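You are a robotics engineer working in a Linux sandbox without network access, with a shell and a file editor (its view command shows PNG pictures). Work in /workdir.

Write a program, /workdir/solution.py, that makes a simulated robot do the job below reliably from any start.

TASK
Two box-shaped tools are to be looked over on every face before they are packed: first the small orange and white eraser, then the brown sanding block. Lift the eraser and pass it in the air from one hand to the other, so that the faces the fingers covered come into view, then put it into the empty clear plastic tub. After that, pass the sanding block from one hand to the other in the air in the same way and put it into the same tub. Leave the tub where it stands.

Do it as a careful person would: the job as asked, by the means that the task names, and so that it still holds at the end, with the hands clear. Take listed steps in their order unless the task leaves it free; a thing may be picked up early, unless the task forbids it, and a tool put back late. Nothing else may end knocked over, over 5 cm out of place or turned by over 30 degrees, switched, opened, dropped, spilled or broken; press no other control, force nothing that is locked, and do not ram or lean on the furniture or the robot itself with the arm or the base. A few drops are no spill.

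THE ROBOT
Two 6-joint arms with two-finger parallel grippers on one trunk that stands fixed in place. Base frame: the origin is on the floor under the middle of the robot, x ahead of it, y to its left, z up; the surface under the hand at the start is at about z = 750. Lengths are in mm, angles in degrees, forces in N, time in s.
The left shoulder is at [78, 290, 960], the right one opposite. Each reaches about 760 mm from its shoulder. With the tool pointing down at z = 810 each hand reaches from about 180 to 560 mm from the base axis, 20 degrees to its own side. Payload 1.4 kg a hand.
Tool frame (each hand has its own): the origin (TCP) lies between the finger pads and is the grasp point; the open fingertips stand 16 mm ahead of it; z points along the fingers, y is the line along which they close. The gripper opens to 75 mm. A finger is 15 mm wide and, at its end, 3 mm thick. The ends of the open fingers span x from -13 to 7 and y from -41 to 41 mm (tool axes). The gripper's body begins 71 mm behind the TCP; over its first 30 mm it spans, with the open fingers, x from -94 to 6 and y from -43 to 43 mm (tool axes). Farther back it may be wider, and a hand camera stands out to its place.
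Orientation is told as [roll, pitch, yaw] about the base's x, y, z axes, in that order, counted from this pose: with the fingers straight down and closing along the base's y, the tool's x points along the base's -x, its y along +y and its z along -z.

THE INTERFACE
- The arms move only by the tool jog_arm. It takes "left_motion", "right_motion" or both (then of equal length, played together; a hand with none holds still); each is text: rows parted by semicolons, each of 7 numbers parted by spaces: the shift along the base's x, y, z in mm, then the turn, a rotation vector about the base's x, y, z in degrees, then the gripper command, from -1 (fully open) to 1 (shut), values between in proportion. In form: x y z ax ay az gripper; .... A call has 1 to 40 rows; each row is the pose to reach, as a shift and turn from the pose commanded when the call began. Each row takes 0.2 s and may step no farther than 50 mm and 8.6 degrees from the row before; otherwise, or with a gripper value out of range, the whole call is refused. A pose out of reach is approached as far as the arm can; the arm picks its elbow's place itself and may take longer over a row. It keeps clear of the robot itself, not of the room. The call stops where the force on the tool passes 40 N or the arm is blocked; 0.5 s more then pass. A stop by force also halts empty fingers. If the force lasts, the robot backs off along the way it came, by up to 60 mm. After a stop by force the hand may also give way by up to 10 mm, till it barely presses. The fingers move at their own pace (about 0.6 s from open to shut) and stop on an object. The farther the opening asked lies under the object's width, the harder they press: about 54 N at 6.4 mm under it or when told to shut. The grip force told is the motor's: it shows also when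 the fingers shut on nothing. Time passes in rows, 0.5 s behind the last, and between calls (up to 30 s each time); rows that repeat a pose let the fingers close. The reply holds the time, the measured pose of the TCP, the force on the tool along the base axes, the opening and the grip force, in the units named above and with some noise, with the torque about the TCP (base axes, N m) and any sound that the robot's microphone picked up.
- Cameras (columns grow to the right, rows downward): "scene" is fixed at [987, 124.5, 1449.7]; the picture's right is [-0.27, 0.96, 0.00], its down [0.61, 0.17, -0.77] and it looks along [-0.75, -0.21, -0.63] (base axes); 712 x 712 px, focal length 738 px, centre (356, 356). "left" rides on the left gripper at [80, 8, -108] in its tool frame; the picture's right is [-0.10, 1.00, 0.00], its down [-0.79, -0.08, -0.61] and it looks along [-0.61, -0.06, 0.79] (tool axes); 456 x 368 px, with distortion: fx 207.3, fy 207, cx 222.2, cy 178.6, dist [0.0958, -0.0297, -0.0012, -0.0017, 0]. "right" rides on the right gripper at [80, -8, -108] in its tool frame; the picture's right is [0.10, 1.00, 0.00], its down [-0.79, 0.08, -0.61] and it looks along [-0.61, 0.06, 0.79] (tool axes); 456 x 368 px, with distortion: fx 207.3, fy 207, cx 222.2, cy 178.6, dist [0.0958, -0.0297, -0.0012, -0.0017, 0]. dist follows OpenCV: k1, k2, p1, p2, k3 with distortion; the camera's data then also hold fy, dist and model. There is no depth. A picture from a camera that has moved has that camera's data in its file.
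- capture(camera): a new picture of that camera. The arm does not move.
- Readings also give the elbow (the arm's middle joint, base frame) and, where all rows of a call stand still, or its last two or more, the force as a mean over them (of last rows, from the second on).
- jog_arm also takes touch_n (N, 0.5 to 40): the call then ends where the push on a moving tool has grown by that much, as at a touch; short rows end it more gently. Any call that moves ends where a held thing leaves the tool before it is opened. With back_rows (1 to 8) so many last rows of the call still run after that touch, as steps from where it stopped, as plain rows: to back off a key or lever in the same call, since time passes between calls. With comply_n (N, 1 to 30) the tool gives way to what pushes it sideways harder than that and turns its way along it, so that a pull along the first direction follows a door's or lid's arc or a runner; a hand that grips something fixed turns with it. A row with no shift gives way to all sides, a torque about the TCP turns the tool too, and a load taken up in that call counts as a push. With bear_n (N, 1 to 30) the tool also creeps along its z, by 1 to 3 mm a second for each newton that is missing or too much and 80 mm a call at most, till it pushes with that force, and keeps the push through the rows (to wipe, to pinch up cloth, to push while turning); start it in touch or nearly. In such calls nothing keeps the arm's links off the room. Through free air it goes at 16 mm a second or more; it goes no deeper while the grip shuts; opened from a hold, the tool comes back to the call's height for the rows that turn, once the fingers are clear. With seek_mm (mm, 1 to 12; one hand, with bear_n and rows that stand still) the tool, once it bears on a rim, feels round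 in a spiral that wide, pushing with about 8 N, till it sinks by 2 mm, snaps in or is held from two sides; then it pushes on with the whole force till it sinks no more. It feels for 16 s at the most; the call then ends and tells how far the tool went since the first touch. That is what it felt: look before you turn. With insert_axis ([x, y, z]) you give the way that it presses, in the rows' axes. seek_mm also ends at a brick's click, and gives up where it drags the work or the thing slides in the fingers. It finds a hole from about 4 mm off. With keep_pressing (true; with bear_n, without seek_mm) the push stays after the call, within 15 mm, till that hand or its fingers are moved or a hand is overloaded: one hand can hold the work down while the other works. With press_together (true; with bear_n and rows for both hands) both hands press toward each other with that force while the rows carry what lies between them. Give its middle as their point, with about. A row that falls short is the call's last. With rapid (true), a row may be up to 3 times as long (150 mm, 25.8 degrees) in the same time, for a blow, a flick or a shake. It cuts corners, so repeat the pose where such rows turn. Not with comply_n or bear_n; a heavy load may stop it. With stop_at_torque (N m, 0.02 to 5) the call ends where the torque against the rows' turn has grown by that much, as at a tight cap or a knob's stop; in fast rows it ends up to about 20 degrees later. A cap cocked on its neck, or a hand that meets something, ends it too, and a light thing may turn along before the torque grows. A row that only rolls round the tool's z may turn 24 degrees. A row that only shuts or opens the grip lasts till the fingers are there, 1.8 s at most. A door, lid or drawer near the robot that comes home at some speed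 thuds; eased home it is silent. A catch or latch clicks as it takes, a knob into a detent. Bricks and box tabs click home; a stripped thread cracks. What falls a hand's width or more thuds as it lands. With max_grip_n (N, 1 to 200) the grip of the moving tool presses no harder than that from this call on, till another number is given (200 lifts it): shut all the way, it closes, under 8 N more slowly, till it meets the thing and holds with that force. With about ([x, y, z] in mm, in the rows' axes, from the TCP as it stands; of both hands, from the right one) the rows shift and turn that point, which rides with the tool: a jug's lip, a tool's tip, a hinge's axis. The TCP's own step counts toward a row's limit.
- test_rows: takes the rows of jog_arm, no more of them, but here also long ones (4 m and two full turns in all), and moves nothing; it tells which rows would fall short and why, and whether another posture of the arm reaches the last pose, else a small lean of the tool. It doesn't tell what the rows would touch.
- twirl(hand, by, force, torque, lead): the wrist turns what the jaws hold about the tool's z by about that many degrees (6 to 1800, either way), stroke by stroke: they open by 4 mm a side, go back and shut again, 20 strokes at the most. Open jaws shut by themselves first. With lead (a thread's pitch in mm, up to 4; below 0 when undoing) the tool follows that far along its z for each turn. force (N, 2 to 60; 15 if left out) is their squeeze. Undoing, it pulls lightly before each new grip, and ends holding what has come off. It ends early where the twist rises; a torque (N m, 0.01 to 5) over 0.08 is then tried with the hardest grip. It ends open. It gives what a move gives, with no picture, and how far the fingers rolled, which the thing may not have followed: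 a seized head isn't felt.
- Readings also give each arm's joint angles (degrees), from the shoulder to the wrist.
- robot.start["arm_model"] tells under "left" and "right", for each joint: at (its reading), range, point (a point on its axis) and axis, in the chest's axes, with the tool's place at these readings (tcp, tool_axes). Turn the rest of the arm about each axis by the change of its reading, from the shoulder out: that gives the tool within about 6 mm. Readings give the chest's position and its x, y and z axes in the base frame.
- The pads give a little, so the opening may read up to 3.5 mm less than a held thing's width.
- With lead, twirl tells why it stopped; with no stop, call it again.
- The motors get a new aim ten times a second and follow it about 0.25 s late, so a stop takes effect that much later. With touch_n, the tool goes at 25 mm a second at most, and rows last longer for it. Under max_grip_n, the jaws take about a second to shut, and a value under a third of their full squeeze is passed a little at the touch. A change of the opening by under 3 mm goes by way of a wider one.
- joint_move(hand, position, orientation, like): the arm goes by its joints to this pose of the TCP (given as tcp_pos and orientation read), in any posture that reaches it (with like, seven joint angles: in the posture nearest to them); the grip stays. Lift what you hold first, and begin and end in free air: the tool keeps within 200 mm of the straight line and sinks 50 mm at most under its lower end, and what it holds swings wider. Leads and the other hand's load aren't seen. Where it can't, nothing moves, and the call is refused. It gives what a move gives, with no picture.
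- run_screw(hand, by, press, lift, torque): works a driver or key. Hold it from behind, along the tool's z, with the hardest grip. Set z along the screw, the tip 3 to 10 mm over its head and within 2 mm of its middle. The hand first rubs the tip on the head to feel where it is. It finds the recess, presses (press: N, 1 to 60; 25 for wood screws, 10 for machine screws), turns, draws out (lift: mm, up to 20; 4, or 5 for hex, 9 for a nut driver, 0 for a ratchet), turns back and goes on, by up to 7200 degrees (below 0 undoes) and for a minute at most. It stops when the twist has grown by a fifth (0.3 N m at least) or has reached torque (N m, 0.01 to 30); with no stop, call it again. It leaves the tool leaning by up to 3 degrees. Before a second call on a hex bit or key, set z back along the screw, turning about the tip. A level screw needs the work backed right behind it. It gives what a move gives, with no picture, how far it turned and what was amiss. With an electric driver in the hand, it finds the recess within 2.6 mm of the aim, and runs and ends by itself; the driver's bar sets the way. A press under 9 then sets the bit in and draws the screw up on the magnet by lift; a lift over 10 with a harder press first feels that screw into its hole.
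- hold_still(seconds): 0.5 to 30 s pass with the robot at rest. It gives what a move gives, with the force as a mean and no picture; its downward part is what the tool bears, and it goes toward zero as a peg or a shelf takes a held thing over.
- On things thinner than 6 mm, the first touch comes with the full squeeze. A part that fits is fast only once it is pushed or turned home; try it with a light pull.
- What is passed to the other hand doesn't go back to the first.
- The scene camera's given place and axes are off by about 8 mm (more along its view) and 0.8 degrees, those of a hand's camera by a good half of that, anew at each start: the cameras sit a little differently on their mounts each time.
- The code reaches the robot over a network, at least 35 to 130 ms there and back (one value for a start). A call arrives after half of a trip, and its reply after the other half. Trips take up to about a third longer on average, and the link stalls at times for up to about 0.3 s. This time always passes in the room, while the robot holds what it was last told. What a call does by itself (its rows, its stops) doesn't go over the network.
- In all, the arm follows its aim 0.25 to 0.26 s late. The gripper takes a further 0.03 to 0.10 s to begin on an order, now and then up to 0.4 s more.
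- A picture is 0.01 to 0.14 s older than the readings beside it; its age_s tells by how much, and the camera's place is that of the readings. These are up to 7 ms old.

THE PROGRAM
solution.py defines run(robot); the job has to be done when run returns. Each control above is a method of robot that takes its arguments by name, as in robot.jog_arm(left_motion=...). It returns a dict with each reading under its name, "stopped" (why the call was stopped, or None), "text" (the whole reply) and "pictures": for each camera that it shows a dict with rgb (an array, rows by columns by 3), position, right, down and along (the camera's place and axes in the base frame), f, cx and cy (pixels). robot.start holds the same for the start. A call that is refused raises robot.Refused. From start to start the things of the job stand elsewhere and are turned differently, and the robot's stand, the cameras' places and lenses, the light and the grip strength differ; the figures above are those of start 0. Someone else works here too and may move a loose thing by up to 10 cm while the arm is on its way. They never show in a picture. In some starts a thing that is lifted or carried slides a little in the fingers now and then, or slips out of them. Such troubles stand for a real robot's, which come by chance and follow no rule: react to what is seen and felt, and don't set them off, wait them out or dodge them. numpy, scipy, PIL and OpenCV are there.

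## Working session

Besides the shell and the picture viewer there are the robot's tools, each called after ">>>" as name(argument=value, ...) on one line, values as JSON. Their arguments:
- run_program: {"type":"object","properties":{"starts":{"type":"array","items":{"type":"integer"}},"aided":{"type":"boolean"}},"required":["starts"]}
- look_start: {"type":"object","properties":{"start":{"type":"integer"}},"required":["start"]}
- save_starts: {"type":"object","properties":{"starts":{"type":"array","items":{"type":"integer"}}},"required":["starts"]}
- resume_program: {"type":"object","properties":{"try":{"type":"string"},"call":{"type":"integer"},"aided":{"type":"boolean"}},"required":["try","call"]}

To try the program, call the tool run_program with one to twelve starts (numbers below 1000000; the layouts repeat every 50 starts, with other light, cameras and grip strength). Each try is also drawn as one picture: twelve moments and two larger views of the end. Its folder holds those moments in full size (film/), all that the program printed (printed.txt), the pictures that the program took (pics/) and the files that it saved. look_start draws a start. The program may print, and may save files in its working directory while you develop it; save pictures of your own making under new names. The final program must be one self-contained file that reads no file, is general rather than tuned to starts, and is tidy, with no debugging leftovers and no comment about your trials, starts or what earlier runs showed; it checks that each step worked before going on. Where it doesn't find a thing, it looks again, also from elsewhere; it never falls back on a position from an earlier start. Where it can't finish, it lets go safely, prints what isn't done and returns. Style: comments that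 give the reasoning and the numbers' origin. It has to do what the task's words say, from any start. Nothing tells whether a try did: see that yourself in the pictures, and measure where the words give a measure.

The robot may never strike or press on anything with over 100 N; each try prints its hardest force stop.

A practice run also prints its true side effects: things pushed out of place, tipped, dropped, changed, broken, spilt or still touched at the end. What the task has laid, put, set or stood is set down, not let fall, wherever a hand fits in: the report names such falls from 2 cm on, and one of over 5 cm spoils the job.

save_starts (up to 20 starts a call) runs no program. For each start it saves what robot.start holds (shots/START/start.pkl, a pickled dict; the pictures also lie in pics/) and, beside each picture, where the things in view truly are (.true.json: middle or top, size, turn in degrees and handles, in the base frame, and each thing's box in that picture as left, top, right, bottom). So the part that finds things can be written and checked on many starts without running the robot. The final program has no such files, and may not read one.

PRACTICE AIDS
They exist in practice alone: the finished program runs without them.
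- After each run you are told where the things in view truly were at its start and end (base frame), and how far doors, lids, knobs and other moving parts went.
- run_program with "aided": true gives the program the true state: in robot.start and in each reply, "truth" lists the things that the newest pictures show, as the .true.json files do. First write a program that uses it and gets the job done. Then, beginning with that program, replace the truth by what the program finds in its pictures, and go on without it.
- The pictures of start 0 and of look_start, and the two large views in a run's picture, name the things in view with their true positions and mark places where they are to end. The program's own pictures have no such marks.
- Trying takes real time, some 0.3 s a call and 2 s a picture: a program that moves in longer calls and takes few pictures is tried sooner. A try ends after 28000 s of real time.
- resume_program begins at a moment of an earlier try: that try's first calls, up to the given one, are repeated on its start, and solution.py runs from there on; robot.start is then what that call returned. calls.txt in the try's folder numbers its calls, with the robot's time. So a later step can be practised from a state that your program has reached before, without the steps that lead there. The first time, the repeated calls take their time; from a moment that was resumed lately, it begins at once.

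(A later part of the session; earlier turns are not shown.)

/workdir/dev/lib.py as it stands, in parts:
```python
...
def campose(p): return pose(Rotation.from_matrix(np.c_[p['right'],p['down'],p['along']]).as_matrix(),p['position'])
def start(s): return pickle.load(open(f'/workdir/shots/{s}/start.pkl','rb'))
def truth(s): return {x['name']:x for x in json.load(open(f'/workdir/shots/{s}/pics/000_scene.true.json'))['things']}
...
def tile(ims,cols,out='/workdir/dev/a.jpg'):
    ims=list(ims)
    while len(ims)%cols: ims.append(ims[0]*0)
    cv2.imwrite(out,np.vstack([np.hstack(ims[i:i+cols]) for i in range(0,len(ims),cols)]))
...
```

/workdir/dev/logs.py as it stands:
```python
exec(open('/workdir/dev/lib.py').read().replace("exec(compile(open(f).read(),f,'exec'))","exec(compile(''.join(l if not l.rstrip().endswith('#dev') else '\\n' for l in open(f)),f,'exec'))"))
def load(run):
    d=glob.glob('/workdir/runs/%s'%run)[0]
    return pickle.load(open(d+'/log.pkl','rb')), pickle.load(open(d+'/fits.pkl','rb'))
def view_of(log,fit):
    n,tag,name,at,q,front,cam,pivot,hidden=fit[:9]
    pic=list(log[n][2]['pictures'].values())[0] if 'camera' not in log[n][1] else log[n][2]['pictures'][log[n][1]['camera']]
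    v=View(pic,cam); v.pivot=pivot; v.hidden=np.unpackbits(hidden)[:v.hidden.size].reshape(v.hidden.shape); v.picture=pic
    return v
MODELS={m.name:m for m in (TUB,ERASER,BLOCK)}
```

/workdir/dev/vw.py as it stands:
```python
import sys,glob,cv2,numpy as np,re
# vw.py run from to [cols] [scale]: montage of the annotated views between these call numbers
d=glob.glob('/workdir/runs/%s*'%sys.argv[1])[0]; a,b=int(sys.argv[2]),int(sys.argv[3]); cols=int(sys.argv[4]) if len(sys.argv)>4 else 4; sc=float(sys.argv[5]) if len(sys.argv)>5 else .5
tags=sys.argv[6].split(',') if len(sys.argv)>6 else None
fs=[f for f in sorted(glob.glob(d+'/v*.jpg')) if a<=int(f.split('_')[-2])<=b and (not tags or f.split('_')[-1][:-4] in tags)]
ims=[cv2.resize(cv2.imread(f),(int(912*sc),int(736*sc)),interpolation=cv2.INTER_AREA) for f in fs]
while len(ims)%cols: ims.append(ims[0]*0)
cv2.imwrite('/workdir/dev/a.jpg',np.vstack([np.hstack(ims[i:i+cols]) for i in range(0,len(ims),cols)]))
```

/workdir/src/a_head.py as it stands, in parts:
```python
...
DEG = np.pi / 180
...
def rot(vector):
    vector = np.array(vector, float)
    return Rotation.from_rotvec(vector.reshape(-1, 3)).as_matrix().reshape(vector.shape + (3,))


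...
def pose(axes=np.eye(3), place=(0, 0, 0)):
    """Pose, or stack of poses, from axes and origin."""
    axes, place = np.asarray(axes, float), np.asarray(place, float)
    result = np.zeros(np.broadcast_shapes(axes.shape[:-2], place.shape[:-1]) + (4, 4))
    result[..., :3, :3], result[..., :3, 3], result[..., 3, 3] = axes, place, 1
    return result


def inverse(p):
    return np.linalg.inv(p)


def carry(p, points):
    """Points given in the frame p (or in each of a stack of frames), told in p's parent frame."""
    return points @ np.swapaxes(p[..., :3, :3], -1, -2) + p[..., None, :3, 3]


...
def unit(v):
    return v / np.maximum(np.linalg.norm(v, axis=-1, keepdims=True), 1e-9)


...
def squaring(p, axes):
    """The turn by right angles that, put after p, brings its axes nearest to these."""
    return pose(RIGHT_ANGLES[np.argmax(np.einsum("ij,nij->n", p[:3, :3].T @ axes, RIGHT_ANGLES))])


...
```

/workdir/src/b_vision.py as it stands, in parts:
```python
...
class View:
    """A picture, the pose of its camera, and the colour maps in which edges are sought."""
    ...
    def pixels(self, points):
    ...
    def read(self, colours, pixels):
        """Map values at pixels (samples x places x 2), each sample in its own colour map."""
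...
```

```bash
cd /workdir; cut -c1-190 runs/013_start28/notes.txt
```

```text
[0] left mount 0.76
[0] right mount 0.78
[1] left travel off [ 2.6  0.2 -1. ] [-0. -0. -0.] margin 5.50
[2] right travel off [-0.1 -1.7 -4.3] [ 0.  0. -0.] margin 5.79
[3] survey tub 0.92 (array([381.2,  61.5, 750. ]), 2)
[3] survey sanding block 1.00 (array([453.5, 329.3, 765. ]), 2)
[3] survey eraser 0.55 (array([ 539.6, -162.4,  756. ]), 2)
[4] left travel off [-3.8 -0.6 -3.4] [0. 0. 0.] margin 11.22
[5] survey eraser 0.54 (array([675.9, 379.1, 756. ]), 2)
[6] left travel off [ 2.5 -0.2  2.3] [0. 0. 0.] margin 19.38
[7] survey eraser 0.60 (array([717.3, 299.8, 756. ]), 2)
[8] left travel off [-1.2  0.  -1.7] [ 0. -0. -0.] margin 11.90
[9] survey eraser 0.96 (array([ 543.4, -140.5,  756. ]), 2)
[9] grasps [('left', np.float64(2208.9), -31, 22), ('right', np.float64(6.1), 23, 70)]
[10] left travel off [-3.1  2.1  6. ] [-0. -0. -0.] margin 10.83
[12] right travel off [2.7 1.1 1.5] [-0. -0. -0.] margin 11.02
[13] hover 1.00 [  2.2 -18.8  -3.2] [0.5 1.7 0.3]
[13] grasp right 6.58 23.01 68.44
[14] right travel off [-2.5 -4.5 -0.8] [-0.  0.  0.] margin 24.69
[18] watch eraser 1.00 [5.8 2.9 3.1] [0.1 1.  0.9]
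[18]   steer [5.  2.6 3.8] [-0.8  0.7  0.6]
[20] watch eraser 1.00 [-0.4  0.8 -0.3] [ 0.1 -0.1 -0.3]
[20]   steer [ 0.8  0.7 -0.6] [ 0.3  0.1 -0.3]
[24] watch eraser 1.00 [ 1.9 -2.3 -0.5] [-0.1  0.1 -0.2]
[24]   steer [ 3.7 -1.8 -7.4] [-0.1 -0.7 -0.5]
[28] watch eraser 1.00 [ 0.2 -0.5 -1. ] [-0.3  0.1 -0.2]
[28]   steer [ 3.7 -1.7 -7.6] [-0.3 -0.8 -0.5]
[32] TROUBLE the right hand was stopped: stopped in row 1 (right hand): the arm was blocked (hand on something outside); the commanded pose is now the measured one
[36] right travel off [-2.8  0.2 -4.4] [0. 0. 0.] margin 11.35
[37] survey tub 0.90 (array([381.2,  61.5, 750. ]), 2)
[37] survey sanding block 1.00 (array([453.5, 329.3, 765. ]), 2)
[37] survey eraser 0.72 (array([ 534.7, -159.2,  756. ]), 2)
[38] left travel off [-0.8  0.7 -3.2] [0. 0. 0.] margin 12.45
[39] survey eraser 0.25 (array([523.9,  45.5, 761. ]), 1)
[40] left travel off [ 2.7 -2.4  1.3] [0. 0. 0.] margin 19.38
[41] survey eraser 0.58 (array([716.6, 299.9, 756. ]), 2)
[42] left travel off [-2.7  1.2 -3.4] [ 0.  0. -0.] margin 11.90
[43] survey eraser 0.95 (array([ 537.8, -137.6,  756. ]), 2)
[43] grasps [('left', np.float64(1996.2), -29, 18), ('right', np.float64(5.4), 23, 69)]
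[44] left travel off [-1.   0.5  7.1] [-0. -0. -0.] margin 11.08
[46] right travel off [ 3.5 -1.2 -4.2] [-0.  0. -0.] margin 10.62
[47] hover 1.00 [  2.1 -18.8  -4.8] [4.9 0.3 0.2]
[47] grasp right 4.32 24.27 71.78
[48] right travel off [-1.2  1.7 -1.8] [0. 0. 0.] margin 26.00
[52] watch eraser 0.99 [7.  2.2 2.3] [-1.3  2.4 -0. ]
[52]   steer [ 8.8 11.6  3.2] [-1.3  2.3 -0.4]
[54] watch eraser 1.00 [-1.2  1.8  1.9] [-0.   0.9  0.7]
[54]   steer [0.5 0.7 0.7] [-0.2  0.9  0.9]
[58] watch eraser 1.00 [ 2.7 -1.4 -0. ] [-0.8 -0.  -0.3]
[58]   steer [ 3.1  0.9 -2.4] [-1.  -0.8 -0.5]
[62] watch eraser 1.00 [-0.1  1.2 -0.2] [-0.1 -0.1 -0. ]
[62]   steer [ 3.4  0.3 -2.6] [-0.2 -0.8 -0.1]
[66] closed right 20.90 [18.5  0.  10.5]
[68] load right 1.00 [24.4  0.   8.2] [-0.  17.2 -0. ] op 20.80
[68] TROUBLE the eraser has shifted in the right hand
[70] load right 1.00 [24.4  0.   8.2] [-0.  17.2 -0. ] op 20.80
[70] passing 43.69 16.31 12.62 [-40.8  -3.5  27.9  -0.1  -0.1   0.2] pitch -6.62 [17.2  0.   6.8]
[71] right travel off [ -2.4  -1.8 -17.3] [-0.  0. -0.] margin 14.02
[72] load right 1.00 [24.4  0.   8.2] [-0.  17.2 -0. ] op 20.80
[74] left travel off [ 3.1 -2.7 -0.5] [-0. -0.  0.] margin 12.30
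[75] pass 0.59 [ -8.1 -25.2  15.3] [-1.9 -0.7 -0.4]
[75] TROUBLE the left hand does not see the eraser
[77] left travel off [-4.3  4.1  1.8] [ 0. -0. -0.] margin 11.34
[78] right travel off [ 1.8  1.7 12.9] [ 0. -0.  0.] margin 27.41
[79] survey tub 0.91 (array([381.3,  61.5, 750. ]), 2)
[79] survey sanding block 1.00 (array([453.5, 329.2, 765. ]), 2)
[80] load right 1.00 [24.4  0.   8.2] [-0.  17.2 -0. ] op 20.50
[80] passing 43.69 16.31 12.62 [-40.8  -3.5  27.9  -0.1  -0.1   0.2] pitch -6.62 [17.2  0.   6.8]
[81] right travel off [ 0.9 -0.6 -9. ] [0. 0. 0.] margin 26.80
[82] load right 1.00 [24.4  0.   8.2] [-0.  17.2 -0. ] op 20.50
[83] left travel off [ 2.4 -3.5 -4.6] [-0.  0.  0.] margin 10.46
[84] pass 0.70 [-10.1 -23.9  18.3] [-2.9  1.5 -4.6]
[86] watch eraser 0.79 [0.2 4.5 1.4] [ 0.  -0.3 -1.6]
[86]   steer [0.9 5.4 3. ] [-0.  -0.6 -1.8]
[89] watch eraser 0.78 [0.  2.1 0.5] [0.1 0.3 0.4]
[89]   steer [-0.9  2.8 -0.3] [0.1 0.5 0.4]
[92] watch eraser 0.99 [-4.  11.1 -9.8] [ 2.4 -1.5 -0.5]
[92]   steer [-2.3 11.8 -8.9] [ 2.2 -1.7 -0.3]
[96] closed left 11.10 [17.3 -0.   7.5]
[99] right travel off [ 2.9 -1.  -4.2] [-0. -0.  0.] margin 11.35
[100] load left 1.00 [17.3 -0.   7.5] [-0.   6.8  0. ] op 10.50
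[100] placing 10.18 26.71 11.60 [39.3 25.5] [-180.     0.9   -0.3   11.3] 0.95 floor 4.00
[101] left travel off [ 3.7 -1.5 -5.7] [ 0. -0. -0.] margin 25.77
[102] load left 1.00 [17.3 -0.   7.5] [-0.   6.8  0. ] op 10.50
[102] tub 0.97 [14.4 12.5 -0.7] [ 2.8 -0.1  0.3]
[102] placing 10.54 25.56 11.60 [38.7 25.7] [179.5   8.7  -1.9  11.3] 0.81 floor 4.00
[103] left travel off [0.3 2.3 0.8] [0. 0. 0.] margin 25.57
[105] load left 1.00 [17.3 -0.   7.5] [-0.   6.8  0. ] op 10.50
[105] watch tub 0.93 [-0.2 -0.5  0.2] [0.4 0.  0.1]
[105]   steer [-0.6 -1.4 -0.6] [0.5 0.5 0.2]
[107] load left 1.00 [17.3 -0.   7.5] [-0.   6.8  0. ] op 10.50
[107] watch tub 0.93 [ 0.2 -2.2  0.7] [-0.5 -0.   0.2]
[107]   steer [-0.1  2.2 -0.3] [-0.5 -0.  -0. ]
[111] after 0.98 1.00 [35.  30.2 13. ] [38.7 25.7 17. ] 1
[112] left travel off [-7.   1.2 -5.3] [0. 0. 0.] margin 11.34
[113] survey tub 0.89 (array([381.5,  61.6, 750. ]), 2)
[113] survey sanding block 1.00 (array([453.5, 329.3, 765. ]), 2)
[113] grasps [('left', np.float64(0.5), 27, 93), ('right', np.float64(127.8), 8, 151)]
[115] left travel off [ 6.4 -2.  -4.2] [-0. -0. -0.] margin 10.62
[116] hover 0.98 [9.2 2.4 0.1] [2.5 2.1 0.3]
[116] grasp left 1.18 25.78 92.41
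[117] left travel off [-2.2  0.2  0. ] [0. 0. 0.] margin 25.78
[119] watch sanding block 0.99 [ 1.4 -1.6  0.3] [-0.7 -0.9 -0.1]
[119]   steer [-1.5  0.1  1. ] [-0.5 -1.   0. ]
[122] watch sanding block 0.86 [-0.2 -0.4 -0. ] [-0.3 -0.2  0. ]
[122]   steer [-1.1  0.1  1. ] [-0.3 -0.2 -0.4]
[123] closed left 61.10 [27.1 -0.   0.9]
[125] load left 0.87 [27.1 -0.   0.9] [-0.   6.3 -0. ] op 61.10
[125] passing 21.61 20.77 12.92 [-21.6   8.4  24.7   0.1  -0.1  -0.2] pitch -13.76 [21.2 -0.   5.3]
[126] left travel off [ -1.2  -2.1 -10.8] [-0.  0. -0.] margin 26.03
[127] load left 0.74 [27.1 -0.   0.9] [-0.   6.3 -0. ] op 61.10
[129] right travel off [ 1.7  1.3 -1.6] [ 0.  0. -0.] margin 10.33
[130] pass 1.00 [5.9 6.2 0.9] [ 1.3  3.1 -3.7]
[132] watch sanding block 1.00 [-1.2 -1.6  0.3] [0.3 0.5 2. ]
[132]   steer [ 1.2 -2.1  0.3] [0.5 0.2 1.9]
[134] watch sanding block 0.96 [ 2.1 -2.5 -2.2] [ 0.8 -0.6 -0.4]
[134]   steer [ 3.3 -2.6 -0.9] [ 0.3 -0.9 -0.1]
[137] closed right 29.10 [21.4  0.   5. ]
[140] left travel off [ 0.8 -1.8 -2.8] [ 0. -0. -0.] margin 11.34
[141] load right 0.89 [21.4  0.   5. ] [ 0. 14.  0.] op 29.10
[141] placing 1.05 25.47 11.86 [-6.6 -0.7] [-27.7  -5.4  -1.5   2.4] 0.98 floor 4.00
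[142] right travel off [ 4.7  1.9 -3.3] [ 0. -0.  0.] margin 17.08
[143] load right 0.78 [21.4  0.   5. ] [ 0. 14.  0.] op 29.10
[143] tub 0.90 [ 12.  -12.1  -3.3] [-1.   0.4 -0.9]
[143] placing 1.36 24.90 12.01 [-8.6 -0.2] [-27.8  19.4  -1.7   2.9] 0.95 floor 4.00
[144] right travel off [ 2.  -0.7  1. ] [ 0.  0. -0.] margin 24.33
[146] load right 0.88 [21.4  0.   5. ] [ 0. 14.  0.] op 29.10
[146] watch tub 0.99 [1.9 1.9 0. ] [0.3 1.5 0. ]
[146]   steer [4.7 0.4 1.2] [0.6 1.6 0. ]
[150] load right 0.79 [21.4  0.   5. ] [ 0. 14.  0.] op 29.10
[150] watch tub 1.00 [-1.9  2.4  0.3] [0.4 0.  0.3]
[150]   steer [-2.8 -1.3 -0.6] [-0.1  0.2  0.2]
[153] load right 0.75 [21.4  0.   5. ] [ 0. 14.  0.] op 29.10
[153] watch tub 0.98 [2.  0.7 2.2] [-1.   1.1  0.3]
[153]   steer [0.4 0.  2.1] [-1.4  1.1  0.4]
[157] after 0.84 0.99 [-1.9  0.5 29.8] [-8.6 -0.2 37.3] 1
[159] right travel off [-5.7 -1.3 -7.2] [ 0.  0. -0.] margin 11.35
```

View /workdir/runs/013_start28/film.png

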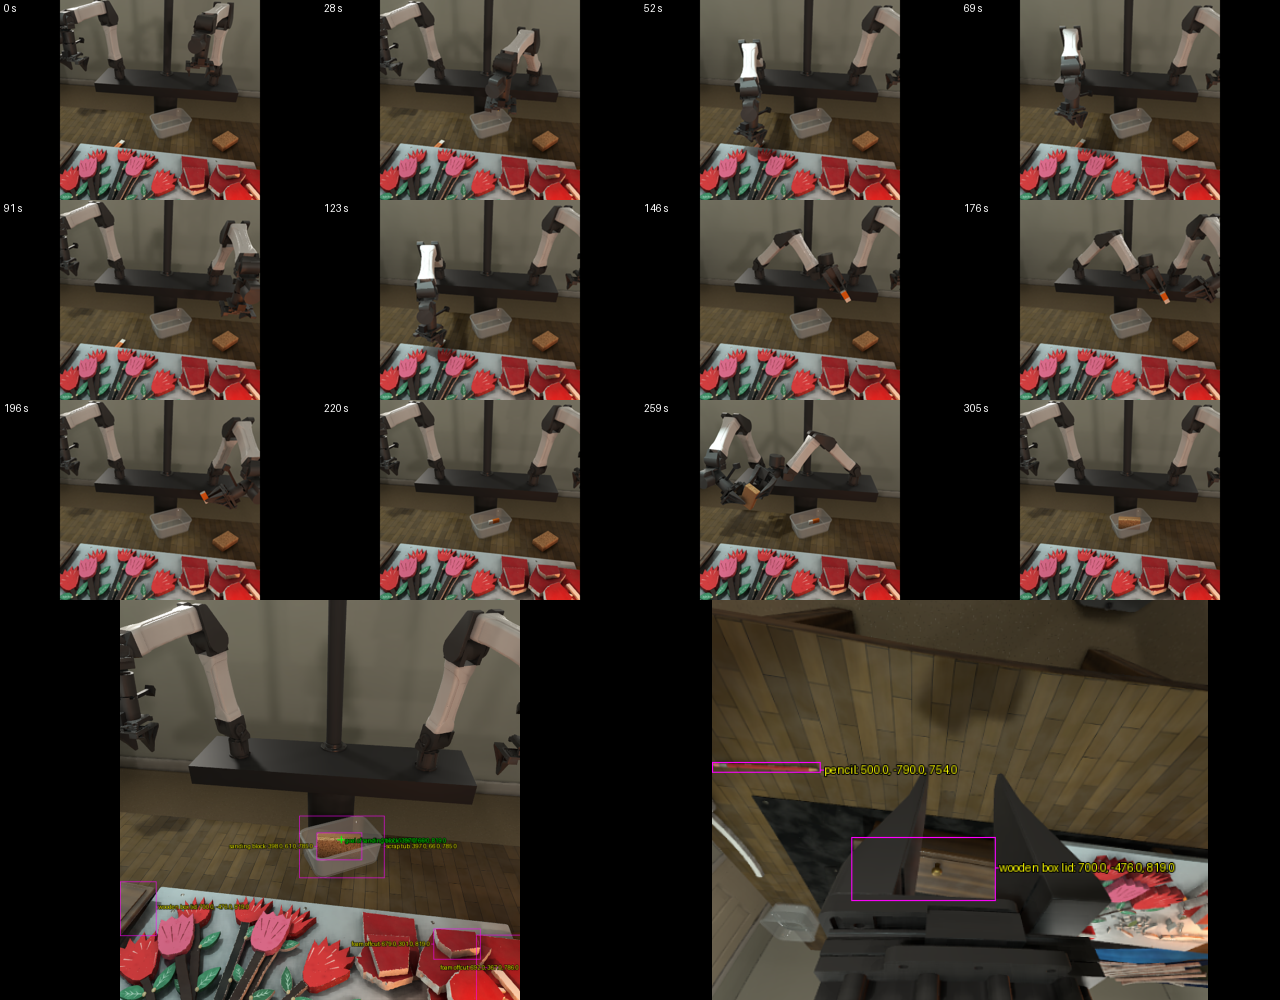

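```bash
cd /workdir && python3 dev/vw.py 013_start28 13 101 4 0.5 hover,watch,pass,load
```

```text
(no output)
```

View /workdir/dev/a.jpg

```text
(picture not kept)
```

```bash
cd /workdir && python3 - <<'E'
exec(open('/workdir/dev/logs.py').read())
log,fits=load('013_start28')
print(open('runs/013_start28/calls.txt').read()[:200])
for n in range(18,33):
    c,a,r=log[n]
    if c=='jog_arm': print(n,a['right_motion'].split(';')[-1],r['right_tcp_pos'],r['right_orientation'],r['right_force'],r['right_wrist_torque'])
ims=[]
for f in fits:
    if f[0] in (13,20,9) and f[1] in('hover','watch','survey'):
        v=view_of(log,f); im=cv2.resize(v.picture['rgb'][...,::-1],None,fx=2,fy=2,interpolation=cv2.INTER_CUBIC); ims.append(im)
ims.append(cv2.resize(cv2.imread(sorted(glob.glob('runs/013_start28/film/*'))[2]),(912,736)))
tile(ims,2)
import collections
for s in range(40):
    o={}
    for c in ('scene','left','right'):
        for t in json.load(open(f'shots/{s}/pics/000_{c}.true.json'))['things']: o[t['name']]=t
    print(s,[(k[:10],t['centre']) for k,t in o.items() if k in('wooden box lid','pencil','eraser')])
print(o)
E
```

```text
1 2.8 s jog_arm
2 4.0 s jog_arm
3 4.1 s capture
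4 16.9 s jog_arm
5 16.9 s capture
6 21.2 s jog_arm
7 21.5 s capture
8 27.8 s jog_arm
9 27.8 s capture
10 39.6 s jog_arm
11 40.8 s jog_arm
12 44.0 s jog_
19 2.09 3.81 -5.17 -1.62 1.65 0.86 -0.23 [561.9, -161.4, 789.6] [1.5, -15.8, -19.7] [-7.2, -2.4, 0.7] [0.02, -0.03, -0.02]
21 9.67 -2.37 -21.18 0.92 -0.11 -0.51 -0.23 [566.7, -162.5, 775.5] [1.3, -14.7, -19.6] [-10.1, -2.6, 3.8] [0.08, -0.22, -0.01]
22 1.34 -1.77 -10.40 -0.48 -0.86 -0.83 -0.23 [566.4, -162.9, 775.1] [1.4, -15.0, -19.6] [1.7, 1.1, 9.1] [0.24, -0.45, 0.06]
23 -1.55 -0.39 -19.22 -0.19 0.67 -0.72 -0.23 [566.7, -162.7, 774.8] [1.4, -14.8, -19.7] [-11.3, -2.4, 12.8] [0.23, -0.46, 0.08]
25 2.62 -4.41 -10.35 -0.71 -0.59 -0.66 -0.23 [566.7, -162.9, 774.3] [1.3, -14.9, -19.9] [-13.4, -3.2, 15.8] [0.47, -0.7, 0.17]
26 4.02 -1.65 -6.73 0.06 -0.67 -0.25 -0.23 [566.9, -162.9, 774.4] [1.2, -14.6, -19.9] [-15.8, -3.3, 18.4] [0.36, -0.81, 0.09]
27 2.33 -3.86 -9.95 -0.59 -0.84 -0.36 -0.23 [566.9, -163.3, 773.9] [1.3, -14.7, -19.8] [-13.8, -2.1, 21.8] [0.45, -0.92, 0.11]
29 -0.53 -2.65 -19.73 -0.56 0.56 -0.91 -0.23 [567.0, -163.3, 773.6] [1.1, -14.2, -19.8] [-18.8, -3.5, 28.9] [0.69, -1.24, 0.16]
30 2.51 -3.91 -10.19 -0.93 -1.16 -0.61 -0.23 [566.1, -163.7, 771.2] [0.9, -14.2, -19.8] [-16.7, -2.8, 31.7] [0.75, -1.29, 0.19]
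31 4.88 -1.31 -4.67 -0.11 -1.37 -0.42 -0.23 [565.4, -164.0, 768.4] [0.8, -14.0, -19.8] [-18.9, -2.4, 32.4] [0.78, -1.3, 0.22]
32 0.00 0.00 0.00 0.00 0.00 0.00 1.00 [555.5, -159.0, 774.6] [1.0, -11.6, -18.8] [3.8, 1.3, 0.7] [0.07, 0.12, 0.06]
0 [('eraser', [514.0, -190.0, 756.0])]
1 [('eraser', [403.0, -166.0, 756.0])]
2 [('eraser', [445.0, -271.0, 756.0])]
3 [('eraser', [583.0, -227.0, 756.0])]
4 [('eraser', [466.0, -195.0, 756.0])]
5 [('eraser', [460.0, -291.0, 756.0])]
6 [('eraser', [547.0, -214.0, 756.0])]
7 [('eraser', [477.0, -78.0, 756.0])]
8 [('eraser', [533.0, -241.0, 756.0])]
9 [('eraser', [421.0, -198.0, 756.0])]
10 [('eraser', [460.0, -233.0, 756.0])]
11 [('eraser', [564.0, -348.0, 756.0])]
12 [('eraser', [430.0, -215.0, 756.0])]
13 [('eraser', [429.0, -230.0, 756.0])]
14 [('eraser', [573.0, -208.0, 756.0])]
15 [('eraser', [487.0, -257.0, 756.0])]
16 [('eraser', [393.0, -196.0, 756.0])]
17 [('eraser', [405.0, -273.0, 756.0])]
18 [('eraser', [363.0, -291.0, 756.0])]
19 [('eraser', [446.0, -194.0, 756.0])]
20 [('eraser', [424.0, -310.0, 756.0])]
21 [('eraser', [552.0, -356.0, 756.0])]
22 [('eraser', [561.0, -278.0, 756.0])]
23 [('eraser', [531.0, -234.0, 756.0])]
24 [('eraser', [469.0, -136.0, 756.0])]
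25 [('eraser', [530.0, -163.0, 756.0])]
26 [('eraser', [503.0, -145.0, 756.0])]
27 [('eraser', [507.0, -201.0, 756.0])]
28 [('eraser', [553.0, -154.0, 757.0])]
29 [('eraser', [553.0, -321.0, 756.0])]
30 [('eraser', [358.0, -115.0, 756.0])]
31 [('eraser', [460.0, -286.0, 756.0])]
32 [('eraser', [425.0, -194.0, 756.0])]
33 [('eraser', [524.0, -329.0, 756.0])]
34 [('eraser', [389.0, -241.0, 756.0])]
35 [('eraser', [510.0, -288.0, 756.0])]
36 [('eraser', [530.0, -215.0, 756.0])]
37 [('eraser', [638.0, -321.0, 756.0])]
38 [('eraser', [505.0, -166.0, 756.0])]
39 [('eraser', [420.0, -234.0, 756.0])]
{'eraser': {'name': 'eraser', 'centre': [420.0, -234.0, 756.0], 'size': [62.0, 22.0, 12.0], 'yaw': 50.0, 'tilt': 0, 'foot_top_z': [750.0, 762.0], 'box': [304, 165, 330, 190]}, 'scrap tub': {'name': 'scrap tub', 'centre': [424.0, 33.0, 785.0], 'size': [190.0, 130.0, 70.0], 'yaw': 69.0, 'tilt': 0, 'foot_top_z': [750.0, 820.0], 'box': [394, 153, 459, 239]}, 'sanding block': {'name': 'sanding block', 'centre': [441.0, 244.0, 765.0], 'size': [110.0, 62.0, 30.0], 'yaw': 93.0, 'tilt': 0, 'foot_top_z': [750.0, 780.0]}}
```

View /workdir/dev/a.jpg

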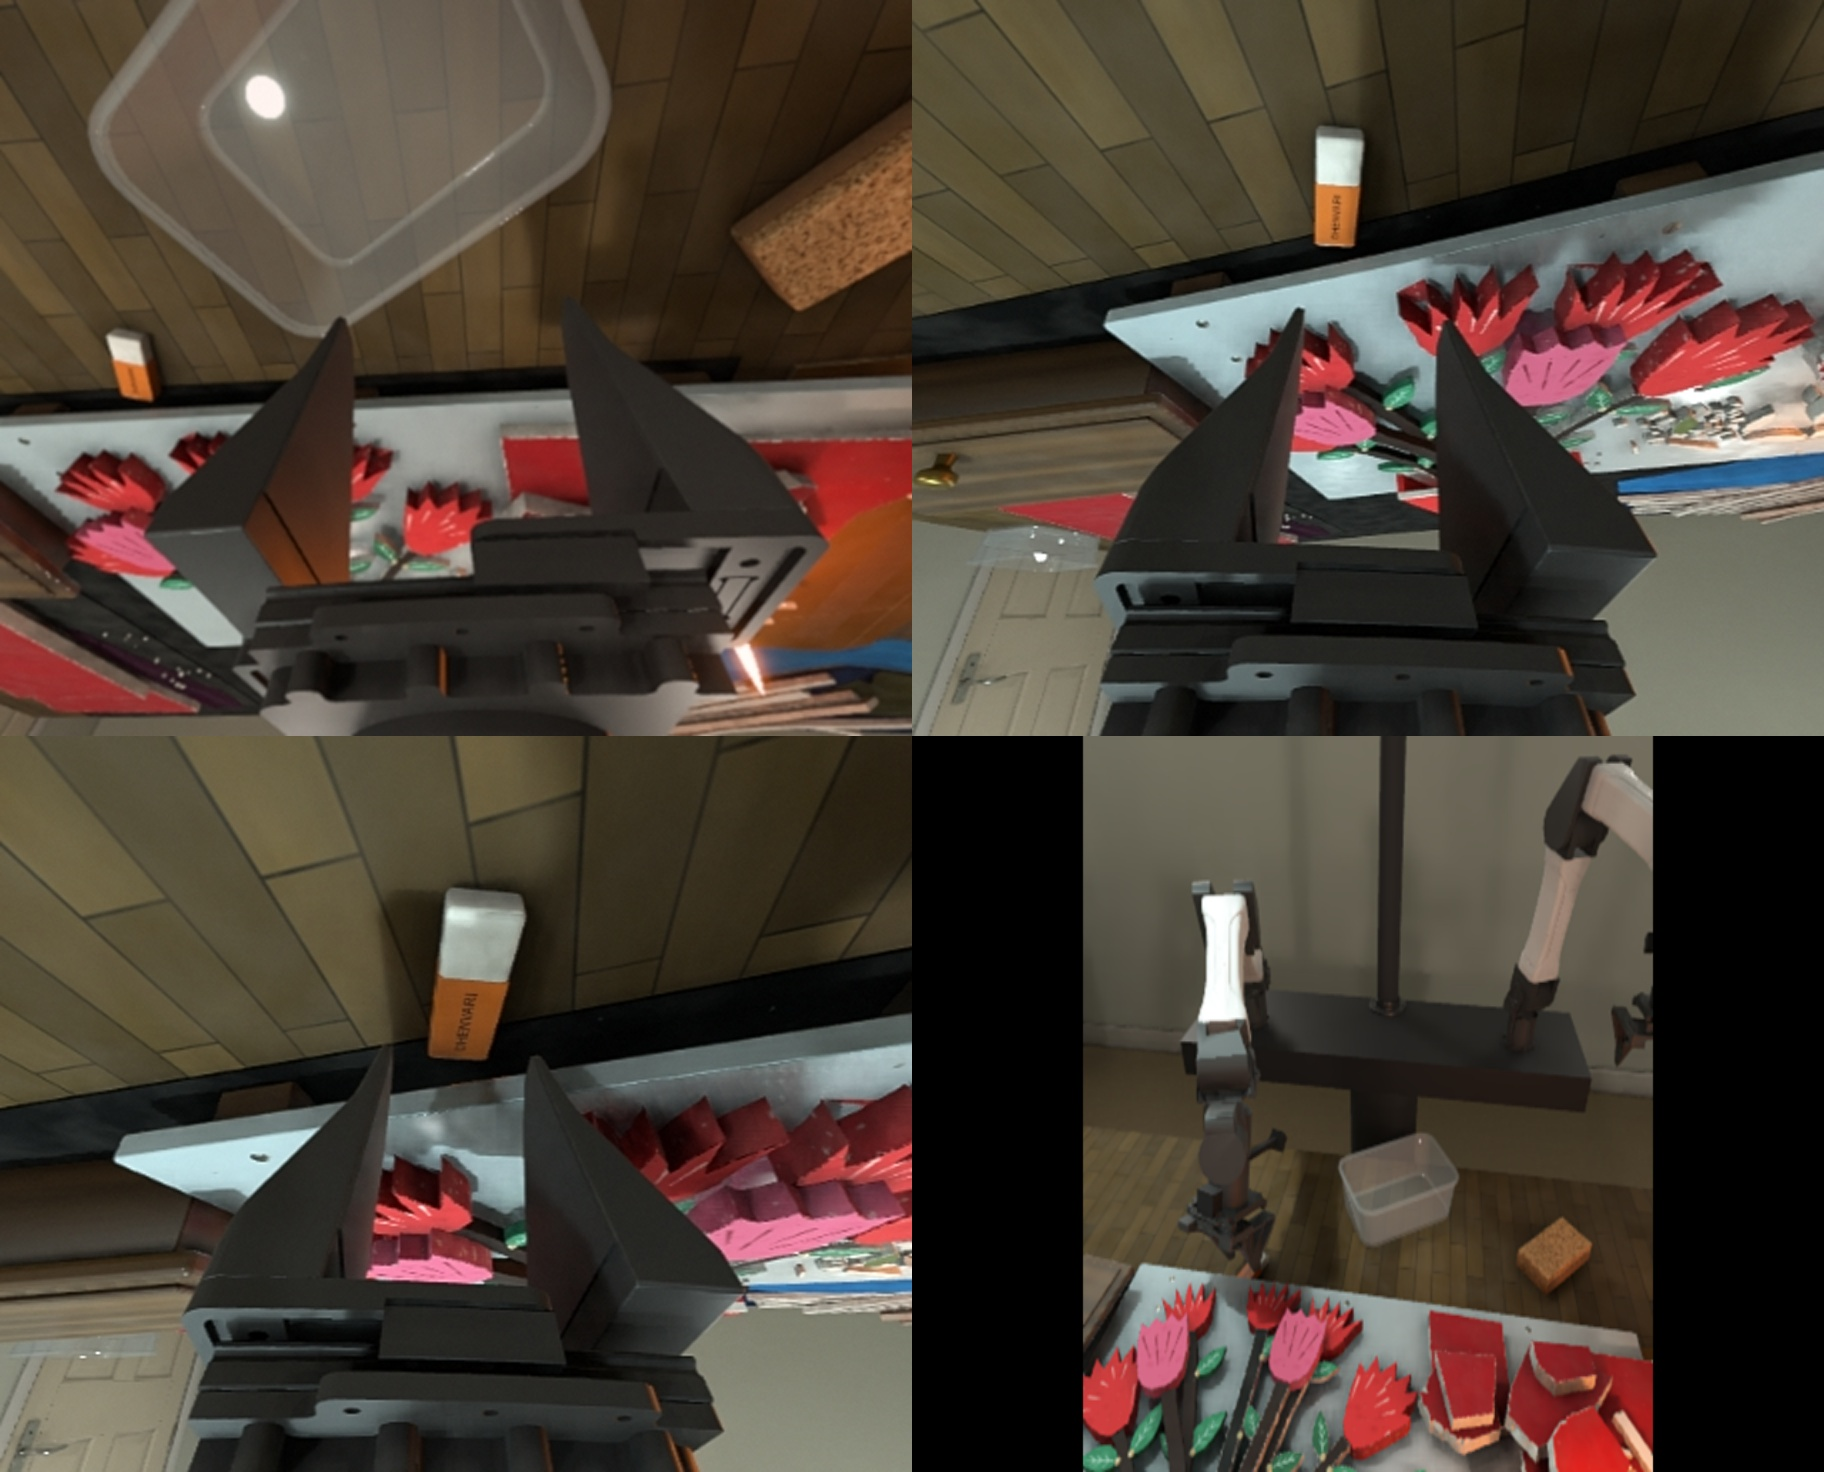

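```bash
cd /workdir && cat > dev/t_panel.py <<'E'
exec(open('/workdir/dev/logs.py').read())
log,fits=load('013_start28')
F={f[0]:f for f in fits if f[1] in('hover','watch')}
true=pose(rot(161*DEG*Z),(553,-154,756.5))
def ray(n,px):
    f=F[n]; v=view_of(log,f); t=true@squaring(true,f[3][:3,:3]); M=t@inverse(f[3])
    return carry(M,v.camera[None,:3,3])[0], unit(M[:3,:3]@v.ray(np.array(px)/2))
def tri(*rs):
    A=sum(np.eye(3)-np.outer(d,d) for o,d in rs); b=sum((np.eye(3)-np.outer(d,d))@o for o,d in rs); p=np.linalg.solve(A,b)
    return p,[np.linalg.norm(np.cross(p-o,d)).round(1) for o,d in rs]
print('corner top',tri(ray(13,(1105-912,325)),ray(20,(116,1160-736))))
print('corner low',tri(ray(13,(1108-912,311)),ray(20,(124,1137-736))))
print('hole',tri(ray(13,(1203-912,324)),ray(20,(260,1157-736))))
ims=[]
for s in range(40):
    st=start(s); T=truth(s); pic=st['pictures']['scene']; v=View(pic,campose(pic))
    xs,ys=np.arange(250,850,3.),np.arange(-500,500,3.)
    px=v.pixels(np.stack(np.broadcast_arrays(xs[:,None],ys,750.),-1)).astype(np.float32)
    im=cv2.remap(pic['rgb'][...,::-1],px,None,cv2.INTER_LINEAR); im=(255*(im/255.)**.7).astype(np.uint8)
    for x in (500,600,700): im[int((x-250)/3),::4]=(0,255,255)
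    cv2.putText(im,str(s),(3,18),0,.6,(0,255,255),2); ims.append(im)
tile(ims,5)
E
python3 dev/t_panel.py
```

```text
corner top (array([ 590.4, -316.1,  783.5]), [np.float64(0.5), np.float64(0.5)])
corner low (array([ 589.5, -316.9,  772.7]), [np.float64(0.4), np.float64(0.4)])
hole (array([ 606.1, -259.5,  782. ]), [np.float64(0.6), np.float64(0.6)])
```

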